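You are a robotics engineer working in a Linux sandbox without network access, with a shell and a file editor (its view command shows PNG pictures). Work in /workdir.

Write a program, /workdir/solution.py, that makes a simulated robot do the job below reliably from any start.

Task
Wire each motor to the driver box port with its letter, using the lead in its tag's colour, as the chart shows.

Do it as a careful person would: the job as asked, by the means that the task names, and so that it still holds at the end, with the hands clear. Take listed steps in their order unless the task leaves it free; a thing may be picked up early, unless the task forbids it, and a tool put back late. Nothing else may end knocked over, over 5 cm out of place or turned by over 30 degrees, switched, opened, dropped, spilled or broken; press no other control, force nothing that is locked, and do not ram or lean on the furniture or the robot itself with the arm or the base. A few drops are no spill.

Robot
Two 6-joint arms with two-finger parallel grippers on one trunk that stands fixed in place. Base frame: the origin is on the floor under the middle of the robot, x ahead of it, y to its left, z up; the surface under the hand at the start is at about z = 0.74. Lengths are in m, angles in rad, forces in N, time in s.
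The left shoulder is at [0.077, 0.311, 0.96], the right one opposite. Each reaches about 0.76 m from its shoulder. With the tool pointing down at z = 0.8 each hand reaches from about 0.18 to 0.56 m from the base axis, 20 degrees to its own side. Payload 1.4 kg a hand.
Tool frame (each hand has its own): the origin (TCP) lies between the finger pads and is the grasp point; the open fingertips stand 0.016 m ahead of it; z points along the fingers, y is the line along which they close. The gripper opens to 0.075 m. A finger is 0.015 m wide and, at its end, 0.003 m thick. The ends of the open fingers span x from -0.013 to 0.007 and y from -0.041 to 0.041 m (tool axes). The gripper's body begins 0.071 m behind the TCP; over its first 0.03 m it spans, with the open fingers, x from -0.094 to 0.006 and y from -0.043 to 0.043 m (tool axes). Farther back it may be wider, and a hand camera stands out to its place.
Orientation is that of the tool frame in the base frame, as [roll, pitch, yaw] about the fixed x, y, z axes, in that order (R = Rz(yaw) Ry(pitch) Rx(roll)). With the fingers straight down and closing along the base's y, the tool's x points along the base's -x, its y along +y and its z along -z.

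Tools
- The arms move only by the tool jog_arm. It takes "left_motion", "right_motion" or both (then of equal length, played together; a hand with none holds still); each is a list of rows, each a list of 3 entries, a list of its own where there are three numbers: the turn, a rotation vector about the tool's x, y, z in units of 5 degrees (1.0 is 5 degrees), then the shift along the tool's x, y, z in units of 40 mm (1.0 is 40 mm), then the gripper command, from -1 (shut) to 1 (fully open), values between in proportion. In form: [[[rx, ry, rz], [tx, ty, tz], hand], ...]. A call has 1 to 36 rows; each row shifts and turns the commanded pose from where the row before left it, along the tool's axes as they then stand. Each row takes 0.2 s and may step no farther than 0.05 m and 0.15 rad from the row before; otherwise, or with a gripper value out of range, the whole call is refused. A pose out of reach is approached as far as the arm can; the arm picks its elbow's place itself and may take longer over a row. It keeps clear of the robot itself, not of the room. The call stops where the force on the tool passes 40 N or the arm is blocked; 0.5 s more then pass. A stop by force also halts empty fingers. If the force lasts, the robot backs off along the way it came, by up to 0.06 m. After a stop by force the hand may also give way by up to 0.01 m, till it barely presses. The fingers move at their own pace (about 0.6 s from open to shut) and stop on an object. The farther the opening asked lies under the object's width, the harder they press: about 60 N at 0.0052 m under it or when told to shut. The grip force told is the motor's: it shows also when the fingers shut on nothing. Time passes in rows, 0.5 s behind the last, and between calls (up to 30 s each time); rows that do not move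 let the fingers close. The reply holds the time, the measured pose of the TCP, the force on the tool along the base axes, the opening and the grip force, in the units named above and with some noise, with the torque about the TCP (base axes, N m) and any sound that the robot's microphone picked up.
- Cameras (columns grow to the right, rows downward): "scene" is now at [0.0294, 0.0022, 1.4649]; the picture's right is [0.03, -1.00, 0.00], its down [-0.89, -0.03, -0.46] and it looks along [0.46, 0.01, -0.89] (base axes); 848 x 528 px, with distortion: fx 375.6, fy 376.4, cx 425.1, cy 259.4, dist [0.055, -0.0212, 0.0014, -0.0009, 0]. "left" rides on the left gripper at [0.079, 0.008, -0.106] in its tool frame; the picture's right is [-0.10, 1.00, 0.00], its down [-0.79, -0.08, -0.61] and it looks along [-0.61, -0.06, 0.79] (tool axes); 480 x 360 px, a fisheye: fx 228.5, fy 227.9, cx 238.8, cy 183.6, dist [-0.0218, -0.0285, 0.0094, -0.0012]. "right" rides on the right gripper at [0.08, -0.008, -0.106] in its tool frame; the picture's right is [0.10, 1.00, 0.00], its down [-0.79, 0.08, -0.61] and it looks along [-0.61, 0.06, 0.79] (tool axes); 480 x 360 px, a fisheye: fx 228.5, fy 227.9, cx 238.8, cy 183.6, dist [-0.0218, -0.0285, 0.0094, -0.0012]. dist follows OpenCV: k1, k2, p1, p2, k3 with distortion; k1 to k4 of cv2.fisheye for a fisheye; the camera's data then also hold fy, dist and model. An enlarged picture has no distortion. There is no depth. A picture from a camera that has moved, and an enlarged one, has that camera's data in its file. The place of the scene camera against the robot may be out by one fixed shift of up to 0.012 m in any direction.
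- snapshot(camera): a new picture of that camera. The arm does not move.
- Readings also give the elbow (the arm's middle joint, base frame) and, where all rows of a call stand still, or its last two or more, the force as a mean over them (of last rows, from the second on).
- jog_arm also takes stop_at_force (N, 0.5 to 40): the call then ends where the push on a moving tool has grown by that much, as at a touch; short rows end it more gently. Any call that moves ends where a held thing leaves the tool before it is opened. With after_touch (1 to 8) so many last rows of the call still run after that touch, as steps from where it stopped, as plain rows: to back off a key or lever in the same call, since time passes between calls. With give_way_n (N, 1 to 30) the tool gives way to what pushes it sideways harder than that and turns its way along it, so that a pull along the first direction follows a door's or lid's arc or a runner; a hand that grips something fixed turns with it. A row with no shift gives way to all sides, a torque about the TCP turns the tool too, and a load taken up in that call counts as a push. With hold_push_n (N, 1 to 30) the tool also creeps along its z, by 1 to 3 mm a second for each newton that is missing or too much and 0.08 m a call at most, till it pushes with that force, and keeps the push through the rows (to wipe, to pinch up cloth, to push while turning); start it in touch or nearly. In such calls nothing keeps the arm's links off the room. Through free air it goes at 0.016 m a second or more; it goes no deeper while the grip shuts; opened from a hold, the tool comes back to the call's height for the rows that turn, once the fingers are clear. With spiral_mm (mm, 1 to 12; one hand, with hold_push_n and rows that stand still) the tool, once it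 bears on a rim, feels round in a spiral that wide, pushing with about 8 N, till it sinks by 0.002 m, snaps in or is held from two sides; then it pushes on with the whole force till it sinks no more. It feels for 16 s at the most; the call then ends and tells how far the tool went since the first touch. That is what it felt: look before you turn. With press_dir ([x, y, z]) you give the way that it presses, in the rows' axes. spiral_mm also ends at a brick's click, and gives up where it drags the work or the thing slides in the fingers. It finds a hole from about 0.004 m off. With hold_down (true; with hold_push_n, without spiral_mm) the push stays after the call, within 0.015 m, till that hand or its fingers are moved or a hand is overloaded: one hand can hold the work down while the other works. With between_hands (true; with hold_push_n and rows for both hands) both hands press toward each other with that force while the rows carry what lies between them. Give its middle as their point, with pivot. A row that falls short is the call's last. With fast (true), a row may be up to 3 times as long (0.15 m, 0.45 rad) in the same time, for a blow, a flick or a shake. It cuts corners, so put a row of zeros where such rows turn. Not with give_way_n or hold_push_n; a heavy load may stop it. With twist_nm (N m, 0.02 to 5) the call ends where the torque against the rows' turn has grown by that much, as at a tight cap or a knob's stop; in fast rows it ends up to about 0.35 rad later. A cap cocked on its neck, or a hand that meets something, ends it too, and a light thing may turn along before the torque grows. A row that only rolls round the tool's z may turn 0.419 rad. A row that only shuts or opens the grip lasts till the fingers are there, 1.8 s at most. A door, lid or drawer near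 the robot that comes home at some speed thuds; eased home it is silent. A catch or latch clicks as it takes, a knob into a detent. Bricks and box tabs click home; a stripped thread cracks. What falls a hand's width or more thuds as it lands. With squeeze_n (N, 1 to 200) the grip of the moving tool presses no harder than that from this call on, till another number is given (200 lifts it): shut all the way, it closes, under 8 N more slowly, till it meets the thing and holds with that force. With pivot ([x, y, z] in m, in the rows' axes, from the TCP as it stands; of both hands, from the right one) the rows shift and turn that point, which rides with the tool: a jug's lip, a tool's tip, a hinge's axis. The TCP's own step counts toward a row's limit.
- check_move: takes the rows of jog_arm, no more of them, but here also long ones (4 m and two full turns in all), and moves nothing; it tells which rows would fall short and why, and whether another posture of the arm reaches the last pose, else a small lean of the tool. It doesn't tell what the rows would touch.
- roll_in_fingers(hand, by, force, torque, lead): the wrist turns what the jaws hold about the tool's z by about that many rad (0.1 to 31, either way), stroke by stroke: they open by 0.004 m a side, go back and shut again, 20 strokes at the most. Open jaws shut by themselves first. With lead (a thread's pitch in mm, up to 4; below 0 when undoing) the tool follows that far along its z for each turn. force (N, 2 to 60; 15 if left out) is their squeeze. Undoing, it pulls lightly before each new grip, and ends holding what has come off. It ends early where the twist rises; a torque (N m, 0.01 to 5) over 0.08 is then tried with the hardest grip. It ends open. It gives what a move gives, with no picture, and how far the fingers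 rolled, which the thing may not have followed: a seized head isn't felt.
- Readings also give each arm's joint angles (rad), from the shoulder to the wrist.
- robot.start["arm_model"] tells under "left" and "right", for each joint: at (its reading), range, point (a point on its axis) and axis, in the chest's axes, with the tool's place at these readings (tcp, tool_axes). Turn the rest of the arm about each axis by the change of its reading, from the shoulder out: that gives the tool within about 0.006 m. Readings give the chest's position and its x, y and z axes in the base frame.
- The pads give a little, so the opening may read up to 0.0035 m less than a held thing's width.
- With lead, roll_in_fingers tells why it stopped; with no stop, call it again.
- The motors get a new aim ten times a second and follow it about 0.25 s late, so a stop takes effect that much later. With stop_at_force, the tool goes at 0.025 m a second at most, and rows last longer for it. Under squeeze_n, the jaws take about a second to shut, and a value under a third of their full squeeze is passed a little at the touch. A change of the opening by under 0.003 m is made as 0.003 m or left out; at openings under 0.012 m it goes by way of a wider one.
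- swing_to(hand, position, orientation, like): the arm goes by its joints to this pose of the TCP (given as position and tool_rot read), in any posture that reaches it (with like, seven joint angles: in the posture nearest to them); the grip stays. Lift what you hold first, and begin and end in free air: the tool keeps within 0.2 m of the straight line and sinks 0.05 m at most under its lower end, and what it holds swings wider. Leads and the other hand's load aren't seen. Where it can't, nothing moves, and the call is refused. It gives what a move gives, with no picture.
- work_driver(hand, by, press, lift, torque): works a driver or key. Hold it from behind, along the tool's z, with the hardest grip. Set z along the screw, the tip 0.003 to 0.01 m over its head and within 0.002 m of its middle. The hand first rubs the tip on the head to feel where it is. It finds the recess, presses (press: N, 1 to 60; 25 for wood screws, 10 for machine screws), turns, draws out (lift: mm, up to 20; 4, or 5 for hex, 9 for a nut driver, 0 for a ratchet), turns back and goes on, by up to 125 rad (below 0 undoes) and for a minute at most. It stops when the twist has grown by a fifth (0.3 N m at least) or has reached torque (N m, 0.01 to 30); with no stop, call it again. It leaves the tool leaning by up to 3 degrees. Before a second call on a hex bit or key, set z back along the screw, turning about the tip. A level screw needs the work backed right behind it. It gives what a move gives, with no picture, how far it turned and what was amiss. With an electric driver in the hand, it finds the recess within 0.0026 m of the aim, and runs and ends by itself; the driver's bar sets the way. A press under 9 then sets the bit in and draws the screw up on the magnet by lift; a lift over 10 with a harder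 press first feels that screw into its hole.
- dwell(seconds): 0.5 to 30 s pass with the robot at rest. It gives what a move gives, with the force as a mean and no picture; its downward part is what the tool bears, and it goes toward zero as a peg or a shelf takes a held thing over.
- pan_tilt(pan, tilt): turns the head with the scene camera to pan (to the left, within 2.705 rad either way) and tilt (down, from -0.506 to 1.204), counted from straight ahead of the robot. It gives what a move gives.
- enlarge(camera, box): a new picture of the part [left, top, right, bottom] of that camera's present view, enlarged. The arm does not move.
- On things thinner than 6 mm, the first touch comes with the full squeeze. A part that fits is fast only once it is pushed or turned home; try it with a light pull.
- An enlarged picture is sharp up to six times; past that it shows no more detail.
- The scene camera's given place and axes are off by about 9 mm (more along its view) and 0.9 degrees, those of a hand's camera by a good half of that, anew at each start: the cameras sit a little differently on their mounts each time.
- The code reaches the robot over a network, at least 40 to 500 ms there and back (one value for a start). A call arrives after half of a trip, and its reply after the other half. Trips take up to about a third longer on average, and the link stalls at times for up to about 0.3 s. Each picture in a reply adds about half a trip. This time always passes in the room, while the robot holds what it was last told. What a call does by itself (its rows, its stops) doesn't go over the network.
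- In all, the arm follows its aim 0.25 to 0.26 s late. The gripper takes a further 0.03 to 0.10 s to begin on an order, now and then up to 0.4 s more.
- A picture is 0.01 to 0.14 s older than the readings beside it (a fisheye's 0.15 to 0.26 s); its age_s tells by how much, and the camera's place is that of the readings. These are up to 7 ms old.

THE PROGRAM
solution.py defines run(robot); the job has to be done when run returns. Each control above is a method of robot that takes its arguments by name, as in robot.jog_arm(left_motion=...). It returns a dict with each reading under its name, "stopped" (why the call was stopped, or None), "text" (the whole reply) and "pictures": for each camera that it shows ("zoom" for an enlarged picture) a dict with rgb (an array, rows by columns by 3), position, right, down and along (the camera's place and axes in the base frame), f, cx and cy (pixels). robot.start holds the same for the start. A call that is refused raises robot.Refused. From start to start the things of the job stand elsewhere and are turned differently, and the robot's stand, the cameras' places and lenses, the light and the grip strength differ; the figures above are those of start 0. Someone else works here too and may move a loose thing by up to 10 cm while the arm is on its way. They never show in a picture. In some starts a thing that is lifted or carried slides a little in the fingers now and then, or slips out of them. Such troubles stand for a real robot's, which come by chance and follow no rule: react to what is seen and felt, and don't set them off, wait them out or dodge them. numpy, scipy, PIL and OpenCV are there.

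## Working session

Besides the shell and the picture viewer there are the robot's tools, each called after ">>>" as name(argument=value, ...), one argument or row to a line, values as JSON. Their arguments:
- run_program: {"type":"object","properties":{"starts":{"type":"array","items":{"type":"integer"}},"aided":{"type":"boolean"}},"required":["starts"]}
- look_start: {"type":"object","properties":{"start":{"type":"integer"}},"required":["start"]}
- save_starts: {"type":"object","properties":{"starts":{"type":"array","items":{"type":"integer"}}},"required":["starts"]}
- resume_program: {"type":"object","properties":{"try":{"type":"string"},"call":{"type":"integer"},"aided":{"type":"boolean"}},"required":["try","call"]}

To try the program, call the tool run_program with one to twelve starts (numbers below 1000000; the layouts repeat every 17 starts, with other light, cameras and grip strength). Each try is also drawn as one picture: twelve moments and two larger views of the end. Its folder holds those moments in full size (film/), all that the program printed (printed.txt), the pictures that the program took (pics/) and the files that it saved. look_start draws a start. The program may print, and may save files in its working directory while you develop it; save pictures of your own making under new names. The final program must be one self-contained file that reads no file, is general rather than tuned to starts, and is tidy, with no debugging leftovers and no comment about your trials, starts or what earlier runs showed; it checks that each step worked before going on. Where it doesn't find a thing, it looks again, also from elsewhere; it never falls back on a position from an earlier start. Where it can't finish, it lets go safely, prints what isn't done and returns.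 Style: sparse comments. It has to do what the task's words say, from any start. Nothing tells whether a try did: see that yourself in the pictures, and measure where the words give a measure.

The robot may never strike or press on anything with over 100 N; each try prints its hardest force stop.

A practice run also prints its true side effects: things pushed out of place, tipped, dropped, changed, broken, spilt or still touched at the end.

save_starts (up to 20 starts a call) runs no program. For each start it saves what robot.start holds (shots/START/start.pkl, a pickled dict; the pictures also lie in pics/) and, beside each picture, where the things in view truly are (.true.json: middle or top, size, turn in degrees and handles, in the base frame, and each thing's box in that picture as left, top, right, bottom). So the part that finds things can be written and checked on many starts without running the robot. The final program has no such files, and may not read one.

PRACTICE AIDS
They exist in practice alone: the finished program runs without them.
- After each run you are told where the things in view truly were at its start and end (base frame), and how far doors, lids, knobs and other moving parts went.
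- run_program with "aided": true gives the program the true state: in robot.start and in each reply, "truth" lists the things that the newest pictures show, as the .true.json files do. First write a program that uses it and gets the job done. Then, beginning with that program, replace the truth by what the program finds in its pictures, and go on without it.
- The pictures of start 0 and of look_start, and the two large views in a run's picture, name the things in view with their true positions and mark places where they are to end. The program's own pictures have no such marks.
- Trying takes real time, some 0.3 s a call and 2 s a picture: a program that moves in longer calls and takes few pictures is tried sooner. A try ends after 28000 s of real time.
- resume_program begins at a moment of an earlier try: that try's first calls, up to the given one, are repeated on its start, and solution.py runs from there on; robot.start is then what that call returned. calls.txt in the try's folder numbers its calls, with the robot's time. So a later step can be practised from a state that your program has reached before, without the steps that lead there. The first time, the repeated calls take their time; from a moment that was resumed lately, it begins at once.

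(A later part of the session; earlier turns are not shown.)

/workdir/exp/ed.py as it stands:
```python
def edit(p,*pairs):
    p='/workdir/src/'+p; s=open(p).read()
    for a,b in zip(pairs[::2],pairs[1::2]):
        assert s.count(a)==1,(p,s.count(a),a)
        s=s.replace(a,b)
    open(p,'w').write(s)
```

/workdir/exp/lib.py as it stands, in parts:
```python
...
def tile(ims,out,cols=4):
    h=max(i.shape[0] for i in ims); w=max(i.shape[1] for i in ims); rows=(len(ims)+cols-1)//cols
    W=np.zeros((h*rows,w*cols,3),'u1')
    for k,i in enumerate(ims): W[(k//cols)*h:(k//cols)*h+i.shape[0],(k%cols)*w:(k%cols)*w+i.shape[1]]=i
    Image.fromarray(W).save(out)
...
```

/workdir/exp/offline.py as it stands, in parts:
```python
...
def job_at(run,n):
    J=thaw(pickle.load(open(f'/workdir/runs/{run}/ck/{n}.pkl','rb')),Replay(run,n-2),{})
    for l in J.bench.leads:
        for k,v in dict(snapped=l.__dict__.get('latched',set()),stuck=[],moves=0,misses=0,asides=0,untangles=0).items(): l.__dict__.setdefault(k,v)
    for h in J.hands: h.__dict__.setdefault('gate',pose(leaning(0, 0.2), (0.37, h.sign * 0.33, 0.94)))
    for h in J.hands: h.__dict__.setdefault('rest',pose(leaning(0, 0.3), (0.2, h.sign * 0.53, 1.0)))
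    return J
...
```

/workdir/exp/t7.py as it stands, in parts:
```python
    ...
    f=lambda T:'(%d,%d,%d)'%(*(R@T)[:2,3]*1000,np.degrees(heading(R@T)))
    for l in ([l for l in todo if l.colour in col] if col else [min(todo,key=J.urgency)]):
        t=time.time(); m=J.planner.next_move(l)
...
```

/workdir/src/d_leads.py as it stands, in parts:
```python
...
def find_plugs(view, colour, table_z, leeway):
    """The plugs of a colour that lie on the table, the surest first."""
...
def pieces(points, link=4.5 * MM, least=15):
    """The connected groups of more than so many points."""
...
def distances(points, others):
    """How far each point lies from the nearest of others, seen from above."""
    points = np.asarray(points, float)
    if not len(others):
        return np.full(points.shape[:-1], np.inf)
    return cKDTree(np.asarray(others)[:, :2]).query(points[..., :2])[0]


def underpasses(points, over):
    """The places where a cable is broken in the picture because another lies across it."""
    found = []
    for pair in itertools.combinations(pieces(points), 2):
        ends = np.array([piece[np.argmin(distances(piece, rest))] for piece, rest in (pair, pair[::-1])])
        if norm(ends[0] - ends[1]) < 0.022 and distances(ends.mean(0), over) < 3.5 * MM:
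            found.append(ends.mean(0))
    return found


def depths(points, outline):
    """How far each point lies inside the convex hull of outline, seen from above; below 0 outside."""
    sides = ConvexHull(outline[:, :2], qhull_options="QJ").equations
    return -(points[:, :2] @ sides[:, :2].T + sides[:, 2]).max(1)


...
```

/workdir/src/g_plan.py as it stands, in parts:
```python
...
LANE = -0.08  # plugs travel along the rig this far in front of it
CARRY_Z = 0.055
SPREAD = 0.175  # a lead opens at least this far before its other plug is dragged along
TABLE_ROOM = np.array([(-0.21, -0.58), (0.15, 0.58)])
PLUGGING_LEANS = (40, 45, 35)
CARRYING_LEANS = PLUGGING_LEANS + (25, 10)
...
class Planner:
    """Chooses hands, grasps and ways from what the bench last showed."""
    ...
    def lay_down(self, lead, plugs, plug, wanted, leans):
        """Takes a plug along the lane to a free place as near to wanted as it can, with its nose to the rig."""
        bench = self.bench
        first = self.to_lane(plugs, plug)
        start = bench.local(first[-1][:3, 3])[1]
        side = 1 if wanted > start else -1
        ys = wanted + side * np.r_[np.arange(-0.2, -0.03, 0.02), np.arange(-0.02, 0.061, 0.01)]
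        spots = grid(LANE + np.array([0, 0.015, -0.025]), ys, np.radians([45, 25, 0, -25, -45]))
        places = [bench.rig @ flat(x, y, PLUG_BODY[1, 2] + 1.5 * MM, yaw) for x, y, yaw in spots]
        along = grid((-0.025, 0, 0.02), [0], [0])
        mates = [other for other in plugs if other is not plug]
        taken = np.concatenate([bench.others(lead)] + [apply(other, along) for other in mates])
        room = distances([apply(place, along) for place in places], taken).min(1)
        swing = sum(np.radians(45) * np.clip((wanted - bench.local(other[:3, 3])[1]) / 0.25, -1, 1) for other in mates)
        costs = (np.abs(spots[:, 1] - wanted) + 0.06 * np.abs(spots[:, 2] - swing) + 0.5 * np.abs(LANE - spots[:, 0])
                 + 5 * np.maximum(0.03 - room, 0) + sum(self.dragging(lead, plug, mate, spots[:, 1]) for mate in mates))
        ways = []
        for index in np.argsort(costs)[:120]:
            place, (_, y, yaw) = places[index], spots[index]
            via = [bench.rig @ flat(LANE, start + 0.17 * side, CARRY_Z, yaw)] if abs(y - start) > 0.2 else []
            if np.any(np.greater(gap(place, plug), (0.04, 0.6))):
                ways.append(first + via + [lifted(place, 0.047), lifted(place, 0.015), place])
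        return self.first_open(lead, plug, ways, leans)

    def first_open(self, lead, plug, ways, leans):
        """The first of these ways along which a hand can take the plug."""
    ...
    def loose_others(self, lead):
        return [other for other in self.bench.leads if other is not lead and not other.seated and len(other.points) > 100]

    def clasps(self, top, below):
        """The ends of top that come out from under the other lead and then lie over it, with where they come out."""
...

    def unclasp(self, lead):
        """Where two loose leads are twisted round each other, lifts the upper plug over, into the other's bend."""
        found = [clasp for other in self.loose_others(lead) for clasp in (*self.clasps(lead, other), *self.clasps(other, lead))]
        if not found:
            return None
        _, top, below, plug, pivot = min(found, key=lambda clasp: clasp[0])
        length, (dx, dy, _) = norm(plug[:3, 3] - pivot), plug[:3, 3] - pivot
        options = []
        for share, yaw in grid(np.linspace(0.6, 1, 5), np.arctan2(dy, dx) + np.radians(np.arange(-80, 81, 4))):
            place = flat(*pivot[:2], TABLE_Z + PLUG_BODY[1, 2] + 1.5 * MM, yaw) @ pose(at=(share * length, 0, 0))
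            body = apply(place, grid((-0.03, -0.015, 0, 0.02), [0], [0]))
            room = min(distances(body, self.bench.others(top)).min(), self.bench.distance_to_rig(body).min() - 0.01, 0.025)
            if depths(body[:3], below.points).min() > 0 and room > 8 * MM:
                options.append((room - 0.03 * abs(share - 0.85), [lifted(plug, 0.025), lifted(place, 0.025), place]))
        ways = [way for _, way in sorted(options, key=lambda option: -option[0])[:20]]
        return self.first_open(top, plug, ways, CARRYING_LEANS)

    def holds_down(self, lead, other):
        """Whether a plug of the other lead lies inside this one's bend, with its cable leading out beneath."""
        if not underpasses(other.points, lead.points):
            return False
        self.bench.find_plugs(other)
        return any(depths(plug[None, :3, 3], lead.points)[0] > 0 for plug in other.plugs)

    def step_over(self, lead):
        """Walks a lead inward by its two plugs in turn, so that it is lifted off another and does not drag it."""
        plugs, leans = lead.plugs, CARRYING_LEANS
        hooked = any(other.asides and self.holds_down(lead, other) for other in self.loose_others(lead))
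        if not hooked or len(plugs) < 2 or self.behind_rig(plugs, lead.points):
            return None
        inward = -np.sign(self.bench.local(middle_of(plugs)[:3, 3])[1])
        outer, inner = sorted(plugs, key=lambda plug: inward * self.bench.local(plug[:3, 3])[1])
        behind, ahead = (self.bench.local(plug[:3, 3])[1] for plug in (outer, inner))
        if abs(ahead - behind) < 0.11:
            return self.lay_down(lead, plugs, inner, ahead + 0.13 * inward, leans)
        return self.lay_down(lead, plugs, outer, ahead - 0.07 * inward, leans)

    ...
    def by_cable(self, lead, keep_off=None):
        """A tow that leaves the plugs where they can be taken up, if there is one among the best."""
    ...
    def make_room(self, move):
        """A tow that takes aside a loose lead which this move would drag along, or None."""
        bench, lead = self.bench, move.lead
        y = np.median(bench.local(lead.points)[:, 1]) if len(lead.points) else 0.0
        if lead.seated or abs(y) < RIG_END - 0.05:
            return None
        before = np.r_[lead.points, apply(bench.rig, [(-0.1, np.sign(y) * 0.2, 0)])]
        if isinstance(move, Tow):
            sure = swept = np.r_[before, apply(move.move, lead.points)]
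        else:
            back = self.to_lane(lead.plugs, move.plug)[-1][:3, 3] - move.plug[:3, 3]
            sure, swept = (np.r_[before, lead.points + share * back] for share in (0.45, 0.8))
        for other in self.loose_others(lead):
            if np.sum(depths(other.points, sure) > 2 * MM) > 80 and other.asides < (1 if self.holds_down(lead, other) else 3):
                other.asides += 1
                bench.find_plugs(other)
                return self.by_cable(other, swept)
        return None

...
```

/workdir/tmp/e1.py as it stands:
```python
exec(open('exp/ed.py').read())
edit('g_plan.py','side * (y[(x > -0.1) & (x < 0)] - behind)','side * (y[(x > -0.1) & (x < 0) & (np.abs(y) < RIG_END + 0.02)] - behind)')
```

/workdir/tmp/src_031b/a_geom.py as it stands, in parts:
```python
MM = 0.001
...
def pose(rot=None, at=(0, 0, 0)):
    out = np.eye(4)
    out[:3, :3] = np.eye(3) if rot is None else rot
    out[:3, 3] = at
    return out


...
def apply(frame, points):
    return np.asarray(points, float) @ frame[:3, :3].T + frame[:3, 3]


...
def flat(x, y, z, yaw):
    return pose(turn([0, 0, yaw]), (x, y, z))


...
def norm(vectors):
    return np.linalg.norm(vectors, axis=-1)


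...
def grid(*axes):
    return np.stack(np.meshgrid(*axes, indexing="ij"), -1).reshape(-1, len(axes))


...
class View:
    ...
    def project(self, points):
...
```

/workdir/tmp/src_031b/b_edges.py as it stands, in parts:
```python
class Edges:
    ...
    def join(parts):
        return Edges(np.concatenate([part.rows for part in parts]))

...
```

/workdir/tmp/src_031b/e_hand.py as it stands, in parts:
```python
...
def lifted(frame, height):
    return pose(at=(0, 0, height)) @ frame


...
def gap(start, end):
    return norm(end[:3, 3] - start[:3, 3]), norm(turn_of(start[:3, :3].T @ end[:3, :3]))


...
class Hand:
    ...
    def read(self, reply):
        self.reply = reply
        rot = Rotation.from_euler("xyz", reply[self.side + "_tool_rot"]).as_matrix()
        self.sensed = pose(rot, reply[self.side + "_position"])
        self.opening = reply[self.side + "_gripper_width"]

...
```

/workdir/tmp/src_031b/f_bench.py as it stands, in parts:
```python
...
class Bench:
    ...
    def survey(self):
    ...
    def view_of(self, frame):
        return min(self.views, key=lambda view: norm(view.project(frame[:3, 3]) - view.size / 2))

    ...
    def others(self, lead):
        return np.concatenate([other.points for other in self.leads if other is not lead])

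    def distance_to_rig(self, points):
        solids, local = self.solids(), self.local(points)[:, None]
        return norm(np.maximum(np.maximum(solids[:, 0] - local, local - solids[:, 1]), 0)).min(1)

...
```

```bash
cd /workdir && python3 - <<'E'
exec(open('exp/ed.py').read())
edit('g_plan.py','np.sum(depths(other.points, sure) > 2 * MM) > 80','np.sum(depths(other.points, sure) > 8 * MM) > 25')
E
cat exp/t14.py; grep -E "CHECKPOINT|CARRY|TOW|SETBACK" runs/031_start220/log.txt | sed -E 's/\[ *([-0-9.]+) +([-0-9.]+) +[-0-9.]+ *\] \[ *[-0-9.]+ +[-0-9.]+ +([-0-9.]+) *\]/(\1,\2,\3)/g' | cut -c1-100 | head -22
```

```text
exec(open('/workdir/exp/offline.py').read())
import re
note=lambda *a:None
# t14.py run:ck ... : state before (pale) and after (strong) the step at that checkpoint, with the logged way
ims=[]
for a in sys.argv[1:]:
    run,n=a.split(':'); n=int(n); cks=sorted(int(f.split('/')[-1][:-4]) for f in glob.glob(f'/workdir/runs/{run}/ck/*.pkl')); m=cks[cks.index(n)+1]
    A,B=job_at(run,n),job_at(run,m)
    line=[l for l in open(f'/workdir/runs/{run}/log.txt') if re.match(r'\[(\d+) \S+ (TOW|CARRY)',l) and n<=int(l[1:].split()[0])<m]
    way=[]
    if line:
        v=np.array([[float(x) for x in g.split()] for g in re.findall(r'\[([-\d\. ]+)\]',line[0])]); way=[A.bench.rig@flat(*v[i]/1000,np.radians(v[i+1][2]+(180 if 'TOW' in line[0] else 0))) for i in range(0,len(v),2)]
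    for J in (A,B):
        for l in J.bench.leads: l.plugs=[]
    a_,b_=draw(A,size=2),draw(B,[way] if way else [],size=2)
    im=np.where((b_<250).any(2,keepdims=True),b_,(255-(255-a_.astype(int))*0.3)).astype('u1')
    y=A.bench.local(way[0][:3,3])[1] if way else 0
    im=np.ascontiguousarray(im[20:290,:330] if y>0.2 else im[20:290,330:] if y<-0.2 else im[20:290,165:495]); cv2.putText(im,a[4:],(3,12),0,0.45,(0,0,0)); ims.append(im)
tile(ims,'tmp/a.png',4)
[17 18s] CHECKPOINT 17 
[20 18s] TOW green right (-35.3,-348.4,116.6) (-27.9,-379.1,129.3) (-56.,-454.4,155.) (-99.2,-525.7,
[32 40s] CHECKPOINT 32 
[34 40s] TOW red right (-18.2,-307.4,148.5) (-35.6,-315.,151.7) (-108.9,-341.1,155.4) (-140.3,-351.6
[46 58s] CHECKPOINT 46 
[47 58s] CARRY red right None (18.6,-279.3,-19.3) (18.6,-279.3,-19.3) (-5.,-286.,-19.3) (-60.,-286.,
[63 82s] CHECKPOINT 63 
[64 82s] CARRY red right 0.019 (-48.,-200.5,-69.) (-48.,-200.5,-69.) (-80.,-1.,0.) (-58.,19.,0.)
[117 142s] CHECKPOINT 117 
[118 142s] CARRY red left 0.22 (-65.9,94.4,13.3) (-65.9,94.4,13.3) (-80.,200.,0.) (-58.,220.,0.)
[153 178s] CHECKPOINT 153 
[155 178s] TOW yellow left (-149.2,409.5,-155.4) (-142.9,435.2,-166.3) (-144.7,522.5,172.5) (-157.7,
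[167 197s] CHECKPOINT 167 
[169 197s] TOW yellow left (-152.,563.3,149.6) (-172.5,558.1,155.9) (-201.9,563.7,163.5)
[181 216s] CHECKPOINT 181 
[182 216s] CARRY blue left None (8.4,311.4,-38.) (8.4,311.4,-38.) (-12.9,311.4,-38.) (-62.7,311.4,-3
[199 240s] CHECKPOINT 199 
[200 240s] CARRY blue left None (16.8,342.7,36.4) (16.8,342.7,36.4) (-6.2,342.7,36.4) (-60.,342.7,36
[216 269s] CHECKPOINT 216 
[217 269s] CARRY blue left None (-96.8,113.4,-17.4) (-96.8,113.4,-17.4) (-80.,-16.6,-45.) (-80.,-16.
[234 299s] CHECKPOINT 234 
[235 299s] CARRY blue left None (-57.7,213.7,31.2) (-57.7,213.7,31.2) (-65.,83.9,25.) (-65.,83.9,25.
```

```bash
cd /workdir && python3 exp/t14.py 031_start220:153 031_start220:167 031_start220:181 031_start220:17 030_start118:102 030_start118:121 030_start118:135 030_start117:136 >/dev/null 2>&1 || (ls runs/030_start118/ck; grep -E "CARRY|TOW" runs/030_start118/log.txt | cut -c1-40 | head -8)
```

```text
121.pkl
135.pkl
151.pkl
17.pkl
174.pkl
192.pkl
209.pkl
278.pkl
32.pkl
443.pkl
46.pkl
477.pkl
512.pkl
550.pkl
588.pkl
624.pkl
66.pkl
667.pkl
82.pkl
[20 20s] TOW green right [ -35.5 -347.7 
[34 43s] TOW red right [ -16.5 -308.2   
[54 61s] TOW red right [-141.4 -299.3   
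[67 80s] CARRY red right None [ -44.  -2
[83 102s] CARRY red right 0.019 [ -54.8 
[123 146s] TOW yellow left [-142.6  411.
[136 165s] CARRY blue left None [ 15.3 3
[162 189s] TOW yellow left [-187.2  484.
```

```bash
cd /workdir && python3 exp/t14.py 031_start220:153 031_start220:167 031_start220:181 031_start220:17 030_start118:121 030_start118:135 030_start118:151 030_start117:136 >/dev/null
```

```text
(no output)
```

View /workdir/tmp/a.png

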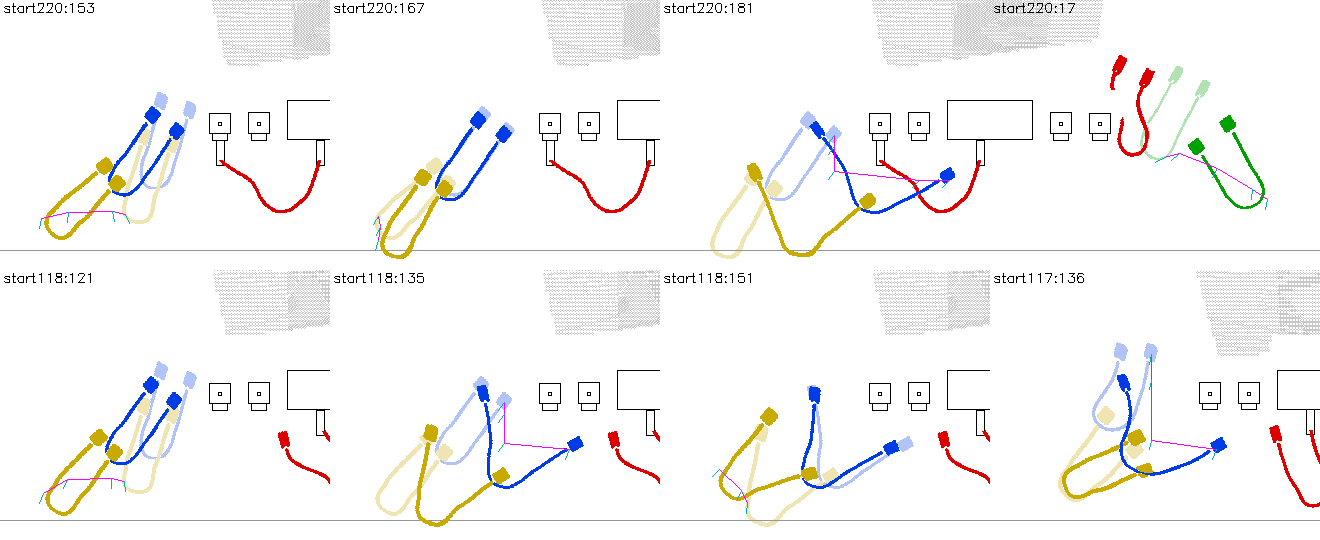

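```bash
cd /workdir && cat > exp/t43.py <<'E'
exec(open('/workdir/exp/offline.py').read())
note=lambda *a:None
# t43.py run:ck:colour ... : head-camera crop around a lead
ims=[]
for a in sys.argv[1:]:
    run,n,col=a.split(':'); J=job_at(run,int(n)); J.bench.survey(); b=J.bench
    lead=[l for l in b.leads if l.colour==col][0]; c=lead.points.mean(0); v=b.view_of(pose(at=c)); u,w=v.project(c).astype(int)
    im=cv2.getRectSubPix(np.clip(v.rgb*1.3,0,255).astype('u1'),(200,200),(int(u),int(w)+20)); im=cv2.resize(im,None,fx=2,fy=2,interpolation=cv2.INTER_CUBIC); cv2.putText(im,a[4:],(3,12),0,0.45,(255,255,255)); ims.append(im)
    for o in J.planner.loose_others(lead): print(a,o.colour,'under',len(underpasses(o.points,lead.points)),'over',len(underpasses(lead.points,o.points)),'holds',J.planner.holds_down(lead,o))
tile(ims,'tmp/a.png',3)
E
python3 exp/t43.py 031_start220:153:blue 031_start220:167:blue 031_start220:181:blue | grep yellow
```

```text
031_start220:153:blue yellow under 0 over 1 holds False
031_start220:167:blue yellow under 0 over 1 holds False
031_start220:181:blue yellow under 0 over 1 holds False
```

View /workdir/tmp/a.png

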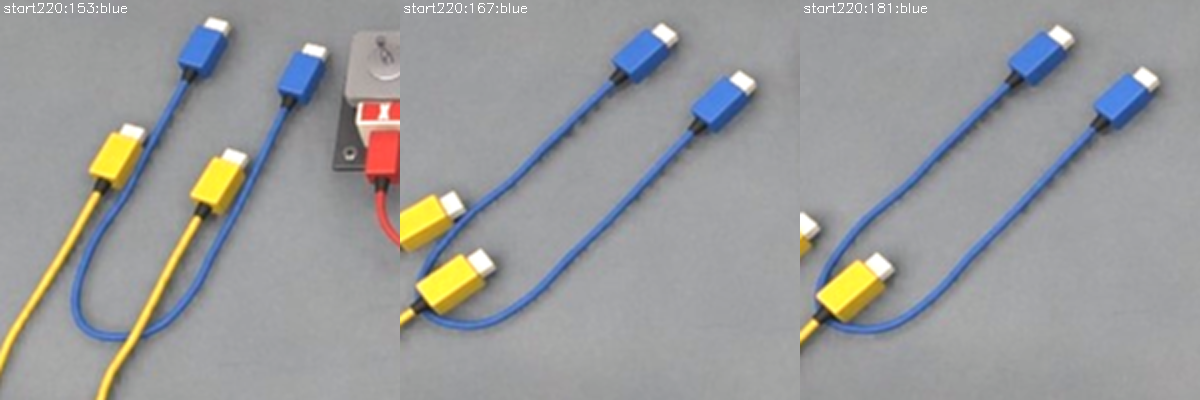

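```bash
cd /workdir && cat > /tmp/e2.py <<'E'
exec(open('exp/ed.py').read())
s=open('src/g_plan.py').read()
a=s.index('    def unclasp('); b=s.index('    def step_over(')
s=s[:a]+'''    def lift_over(self, top, below, plug, pivot, into_bend):
        """Swings a plug of top about pivot, over the cable of the lead below, into its bend or out of it."""
        length, (dx, dy, _) = norm(plug[:3, 3] - pivot), plug[:3, 3] - pivot
        taken = np.concatenate([self.bench.others(top)] + [apply(mate, PLUG_LINE) for mate in top.plugs if mate is not plug])
        options = []
        for share, swing in grid(np.linspace(0.55, 1, 10), np.radians(np.arange(-80, 81, 4))):
            place = flat(*pivot[:2], plug[2, 3] + 1.5 * MM, np.arctan2(dy, dx) + swing) @ pose(at=(share * length, 0, 0))
            body = apply(place, PLUG_LINE)
            room = min(distances(body, taken).min(), self.bench.distance_to_rig(body).min() - 0.01, 0.025)
            inside = depths(body, below.points)
            if room > 8 * MM and (inside[:-1].min() > 0 if into_bend else inside.max() < 0):
                worth = room - (0.03 * abs(share - 0.85) if into_bend else 0.3 * gap(place, plug)[0])
                options.append((worth, [lifted(plug, 0.025), lifted(place, 0.025), place]))
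        ways = [way for _, way in sorted(options, key=lambda option: -option[0])[:20]]
        return self.first_open(top, plug, ways, CARRYING_LEANS)

    def unclasp(self, lead):
        """Where two loose leads are twisted round each other, lifts the upper plug over, into the other's bend."""
        found = [clasp for other in self.loose_others(lead) for clasp in (*self.clasps(lead, other), *self.clasps(other, lead))]
        return self.lift_over(*min(found, key=lambda clasp: clasp[0])[1:], into_bend=True) if found else None

    def caught(self, lead, other):
        """The plugs of the other lead that lie inside this one's bend."""
        self.bench.find_plugs(other)
        return [plug for plug in other.plugs if depths(plug[None, :3, 3], lead.points)[0] > 0]

    def holds_down(self, lead, other):
        """Whether a plug of the other lead lies inside this one's bend, with its cable leading out beneath."""
        return bool(underpasses(other.points, lead.points) and self.caught(lead, other))

    def lift_out(self, lead, other):
        for plug in self.caught(lead, other):
            bend = other.points[np.argmax(distances(other.points, [mate[:3, 3] for mate in other.plugs]))]
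            return self.lift_over(other, lead, plug, bend, into_bend=False)
        return None

'''+s[b:]
open('src/g_plan.py','w').write(s)
edit('g_plan.py',
'''                other.asides += 1
                bench.find_plugs(other)
                return self.by_cable(other, swept)
''','''                other.asides += 1
                bench.find_plugs(other)
                return (other.asides > 1 and self.lift_out(lead, other)) or self.by_cable(other, swept)
''',
'''(1 if self.holds_down(lead, other) else 3)''','''(1 if self.holds_down(lead, other) else 4)''',
'''CARRY_Z = 0.055
''','''CARRY_Z = 0.055
PLUG_LINE = grid((-0.03, -0.015, 0, 0.02), [0], [0])
''',
'''        along = grid((-0.025, 0, 0.02), [0], [0])
''','',
'''[apply(other, along) for other in mates]''','''[apply(mate, PLUG_LINE) for mate in mates]''',
'''[apply(place, along) for place in places]''','''[apply(place, PLUG_LINE) for place in places]''')
E
python3 /tmp/e2.py && sed -i 's/^    for l in (\[l for/    for l in J.bench.leads: l.asides=min(l.asides,int(__import__("os").environ.get("AS",9)))\n&/' exp/t7.py && AS=1 python3 exp/t7.py 031_start220:167:blue 031_start220:181:blue 030_start118:135:blue 030_start108:17:red 030_start102:99:blue 030_start103:17:red 028_start22:79:blue 030_start115:85:blue 027_start14:17:red 031_start220:153:blue
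```

```text
start220:167:blue blue 2 CARRY yellow left lean 40 None (-89,423,-48)>(-141,436,-73) 5.6s
start220:181:blue blue 2 CARRY yellow left lean 40 None (-100,428,-40)>(-129,476,-32) 5.9s
start118:135:blue blue 2 CARRY blue left lean 40 None (15,309,-37)>(-80,179,-25) 6.7s
start108:17:red red 2 CARRY green right lean 40 None (76,-380,-29)>(53,-300,5) 2.2s
start102:99:blue blue 2 TOW yellow left (-166,407,161)>(-176,515,111) 3.2s
start103:17:red red 2 TOW green right (-189,-506,178)>(-198,-554,-170) 2.5s
start22:79:blue blue 2 TOW yellow left (-122,455,-142)>(-190,572,-172) 4.0s
start115:85:blue blue 2 TOW yellow left (-131,410,-173)>(-123,578,143) 3.8s
start14:17:red red 2 TOW green right (-193,-460,149)>(-201,-568,177) 1.9s
start220:153:blue blue 2 TOW yellow left (-138,412,178)>(-168,578,145) 3.4s
```

View /workdir/tmp/a.png

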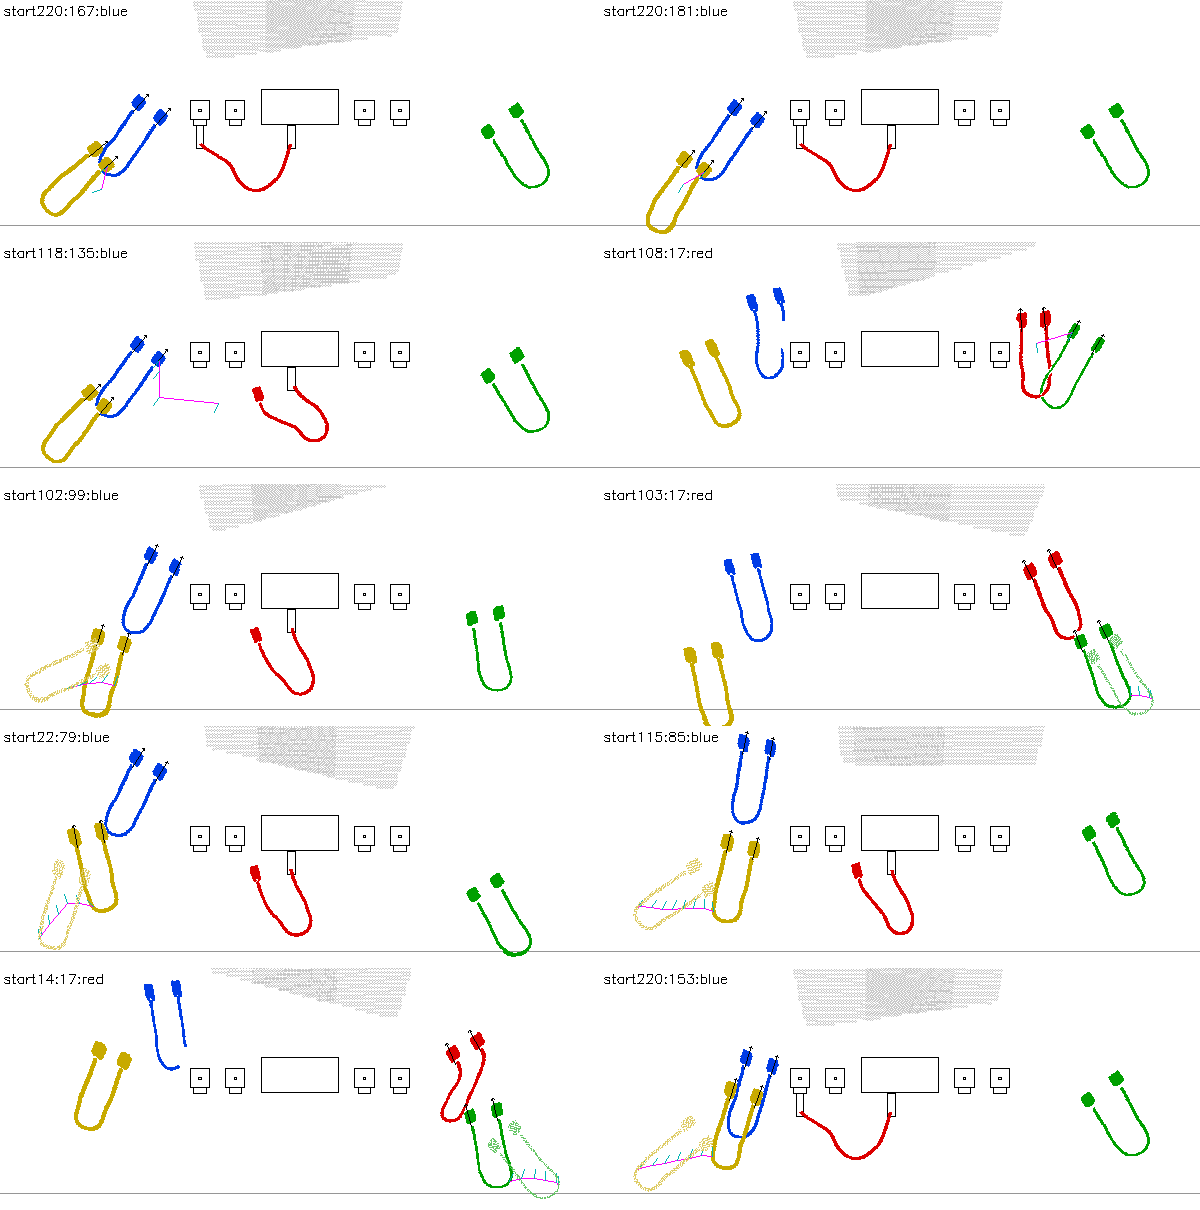

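```bash
cd /workdir && python3 - <<'E'
exec(open('exp/ed.py').read())
edit('d_leads.py',
'''        if norm(ends[0] - ends[1]) < 0.022 and distances(ends.mean(0), over) < 3.5 * MM:
            found.append(ends.mean(0))
''','''        reach = distances(over, [ends.mean(0)])
        if norm(ends[0] - ends[1]) < 0.022 and reach.min() < 3.5 * MM and len(pieces(over[reach < 0.015], least=5)) == 1:
            found.append(ends.mean(0))
''')
E
python3 exp/t43.py 030_start118:135:blue 030_start118:151:blue 030_start117:136:blue 030_start117:17:blue 030_start117:17:red 030_start108:17:red 030_start125:17:red 031_start227:17:red 031_start219:17:blue 031_start219:17:red 031_start220:17:red 031_start220:17:blue| grep -v "under 0 over 0"
```

```text
030_start118:135:blue yellow under 1 over 0 holds True
030_start118:151:blue yellow under 0 over 1 holds False
030_start117:136:blue yellow under 1 over 0 holds True
030_start117:17:blue yellow under 1 over 0 holds True
030_start117:17:red green under 1 over 0 holds True
030_start108:17:red green under 1 over 1 holds False
030_start125:17:red green under 0 over 1 holds False
031_start227:17:red green under 1 over 1 holds False
031_start219:17:blue yellow under 1 over 0 holds True
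031_start219:17:red green under 1 over 0 holds True
031_start220:17:red green under 2 over 0 holds False
031_start220:17:blue yellow under 0 over 1 holds False
```

View /workdir/tmp/a.png

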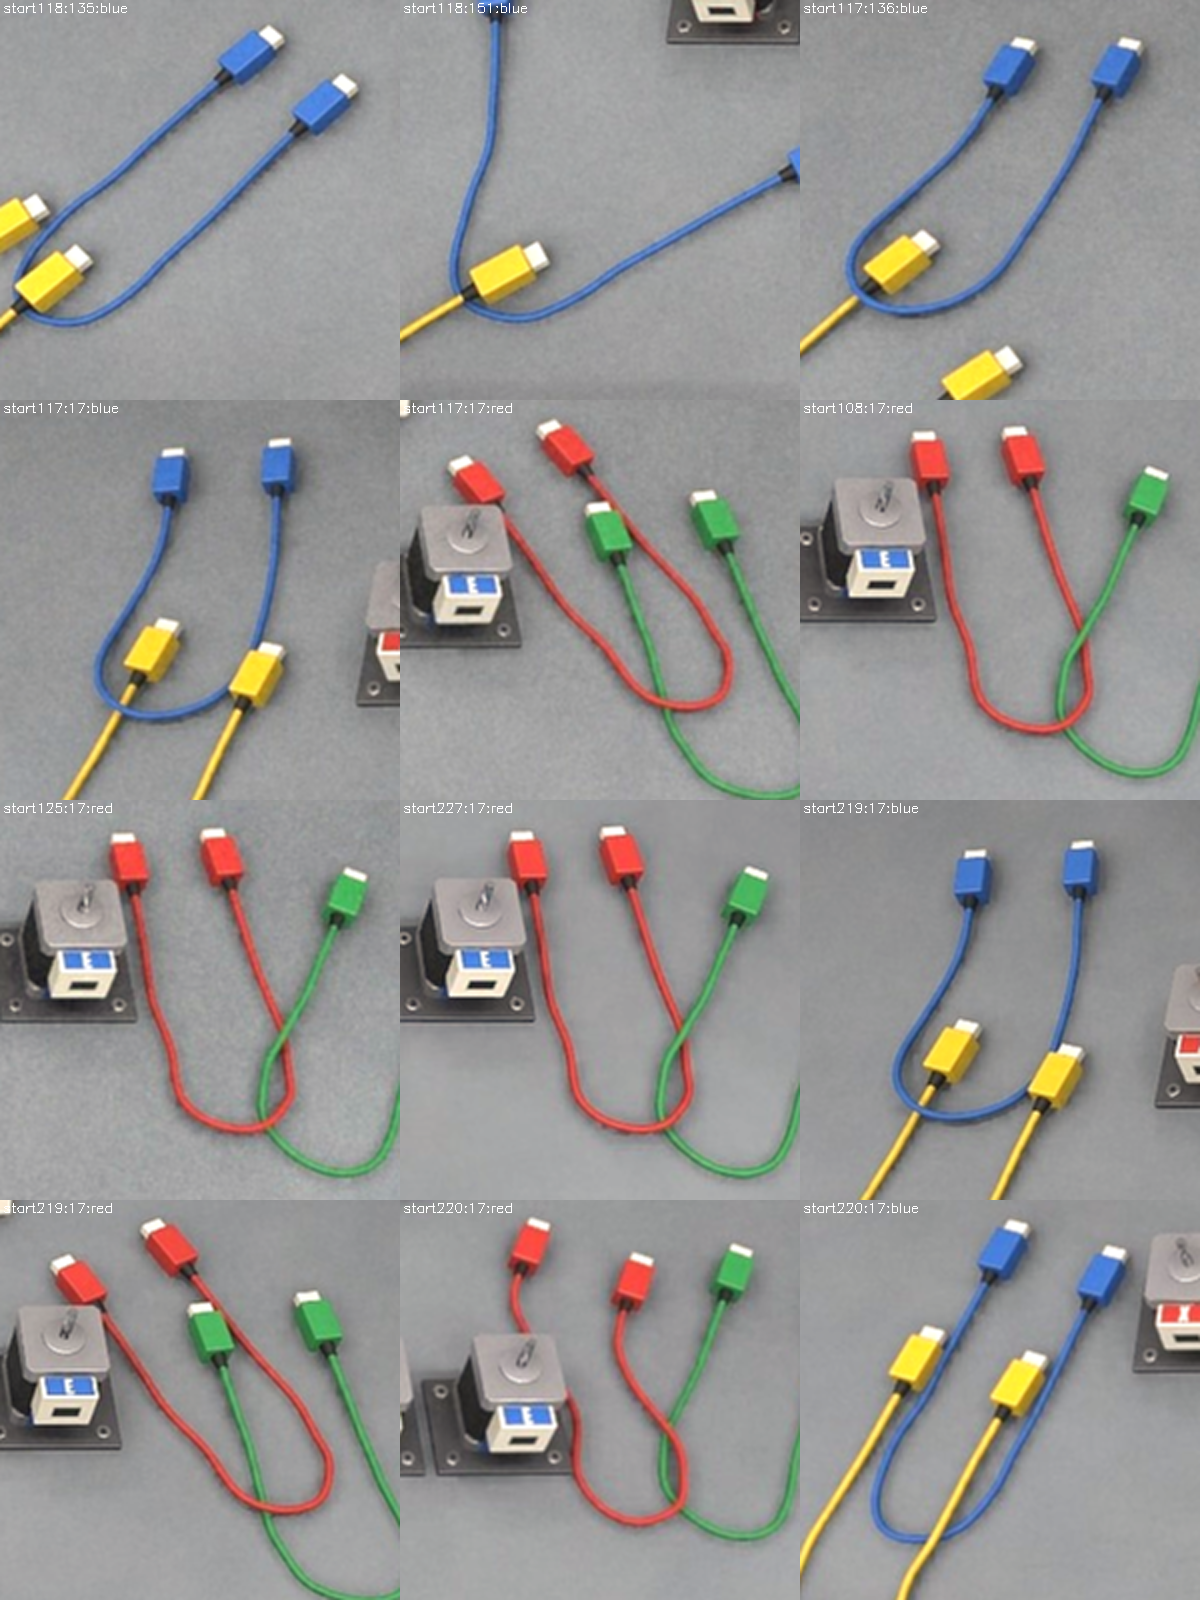

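```bash
cd /workdir && python3 - <<'E'
exec(open('exp/ed.py').read())
edit('d_leads.py',
'''        reach = distances(over, [ends.mean(0)])
        if norm(ends[0] - ends[1]) < 0.022 and reach.min() < 3.5 * MM and len(pieces(over[reach < 0.015], least=5)) == 1:
            found.append(ends.mean(0))
''','''        place = ends.mean(0)
        across = pieces(over[distances(over, [place]) < 0.01])
        if norm(ends[0] - ends[1]) < 0.022 and any(norm(piece.mean(0) - place) < 3.5 * MM for piece in across):
            found.append(place)
''')
E
cat > exp/t44.py <<'E'
exec(open('/workdir/exp/offline.py').read())
note=lambda *a:None
def ups(points, over):
    out=[]
    for pair in itertools.combinations(pieces(points), 2):
        ends = np.array([piece[np.argmin(distances(piece, rest))] for piece, rest in (pair, pair[::-1])])
        place=ends.mean(0)
        if norm(ends[0]-ends[1])<0.022 and distances(place,over)<0.006:
            out.append('[%.1f: %s]'%(distances(place,over)*1000,' '.join('%d@%.1f'%(len(p),norm(p.mean(0)-place)*1000) for p in pieces(over[distances(over,[place])<0.01]))))
    return ' '.join(out)
for a in sys.argv[1:]:
    run,n=a.split(':'); J=job_at(run,int(n)); J.bench.survey(); b=J.bench
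    for l,o in itertools.permutations(b.leads,2):
        s=ups(l.points,o.points)
        if s: print(a[4:],l.colour,'under',o.colour,s,len(underpasses(l.points,o.points)))
E
python3 exp/t44.py 030_start118:135 030_start118:151 031_start220:167 031_start220:181 030_start117:136 030_start117:17 030_start108:17 030_start125:17 031_start227:17 031_start219:17 028_start23:17 028_start40:17 029_start6:17 029_start49:17 029_start32:17 2>&1 | tail -40
```

```text
start118:135 yellow under blue [2.2: 22@6.5] 0
start118:135 blue under yellow [0.1: 16@8.7 134@4.5] 0
start118:151 blue under yellow [1.0: 136@1.1] 1
start220:167 blue under yellow [0.1: 167@3.0] 1
start220:181 blue under yellow [0.5: 170@3.2] 1
start117:136 yellow under blue [0.6: 89@1.6] 1
start117:17 yellow under blue [0.0: 70@0.9] 1
start117:17 green under red [0.0: 76@0.7] 1
start108:17 red under green [0.7: 42@0.2] 1
start108:17 green under red [0.5: 72@0.9] 1
start125:17 red under green [4.8: 18@7.6 19@7.5] [0.7: 39@0.5] 1
start125:17 green under red [1.7: 32@7.1 30@6.4] 0
start227:17 red under green [0.5: 44@0.1] 1
start227:17 green under red [0.5: 71@1.1] 1
start219:17 yellow under blue [0.7: 68@0.7] 1
start219:17 green under red [0.5: 74@0.5] 1
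start23:17 red under green [0.6: 40@0.4] 1
start23:17 green under red [0.7: 65@1.8] 1
start40:17 red under green [0.6: 41@0.4] 1
start40:17 green under red [1.5: 63@1.1] 1
start6:17 red under green [0.7: 39@0.4] 1
start6:17 green under red [0.0: 70@1.4] 1
start49:17 red under green [5.6: 26@7.7] 0
start49:17 yellow under blue [0.5: 65@0.9] 1
start49:17 green under red [0.7: 70@0.4] 1
start32:17 yellow under blue [0.7: 68@0.7] 1
start32:17 green under red [0.0: 69@0.5] 1
```

```bash
cd /workdir && python3 - <<'E'
exec(open('exp/ed.py').read())
edit('d_leads.py',
'''        place = ends.mean(0)
        across = pieces(over[distances(over, [place]) < 0.01])
        if norm(ends[0] - ends[1]) < 0.022 and any(norm(piece.mean(0) - place) < 3.5 * MM for piece in across):
            found.append(place)
''','''        place = ends.mean(0)
        if norm(ends[0] - ends[1]) < 0.022 and distances(place, over) < 3.5 * MM:
            across = over[distances(over, [place]) < 0.01]
            if norm(across.mean(0) - place) < 4 * MM:
                found.append(place)
''')
E
python3 exp/t44.py 030_start118:135 030_start125:17 029_start49:17 2>&1 | tail -40; ./build.sh "LIMIT=1300"
```

```text
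start118:135 yellow under blue [2.2: 22@6.5] 0
start118:135 blue under yellow [0.1: 16@8.7 134@4.5] 1
start125:17 red under green [4.8: 18@7.6 19@7.5] [0.7: 39@0.5] 1
start125:17 green under red [1.7: 32@7.1 30@6.4] 1
start49:17 red under green [5.6: 26@7.7] 0
start49:17 yellow under blue [0.5: 65@0.9] 1
start49:17 green under red [0.7: 70@0.4] 1
```

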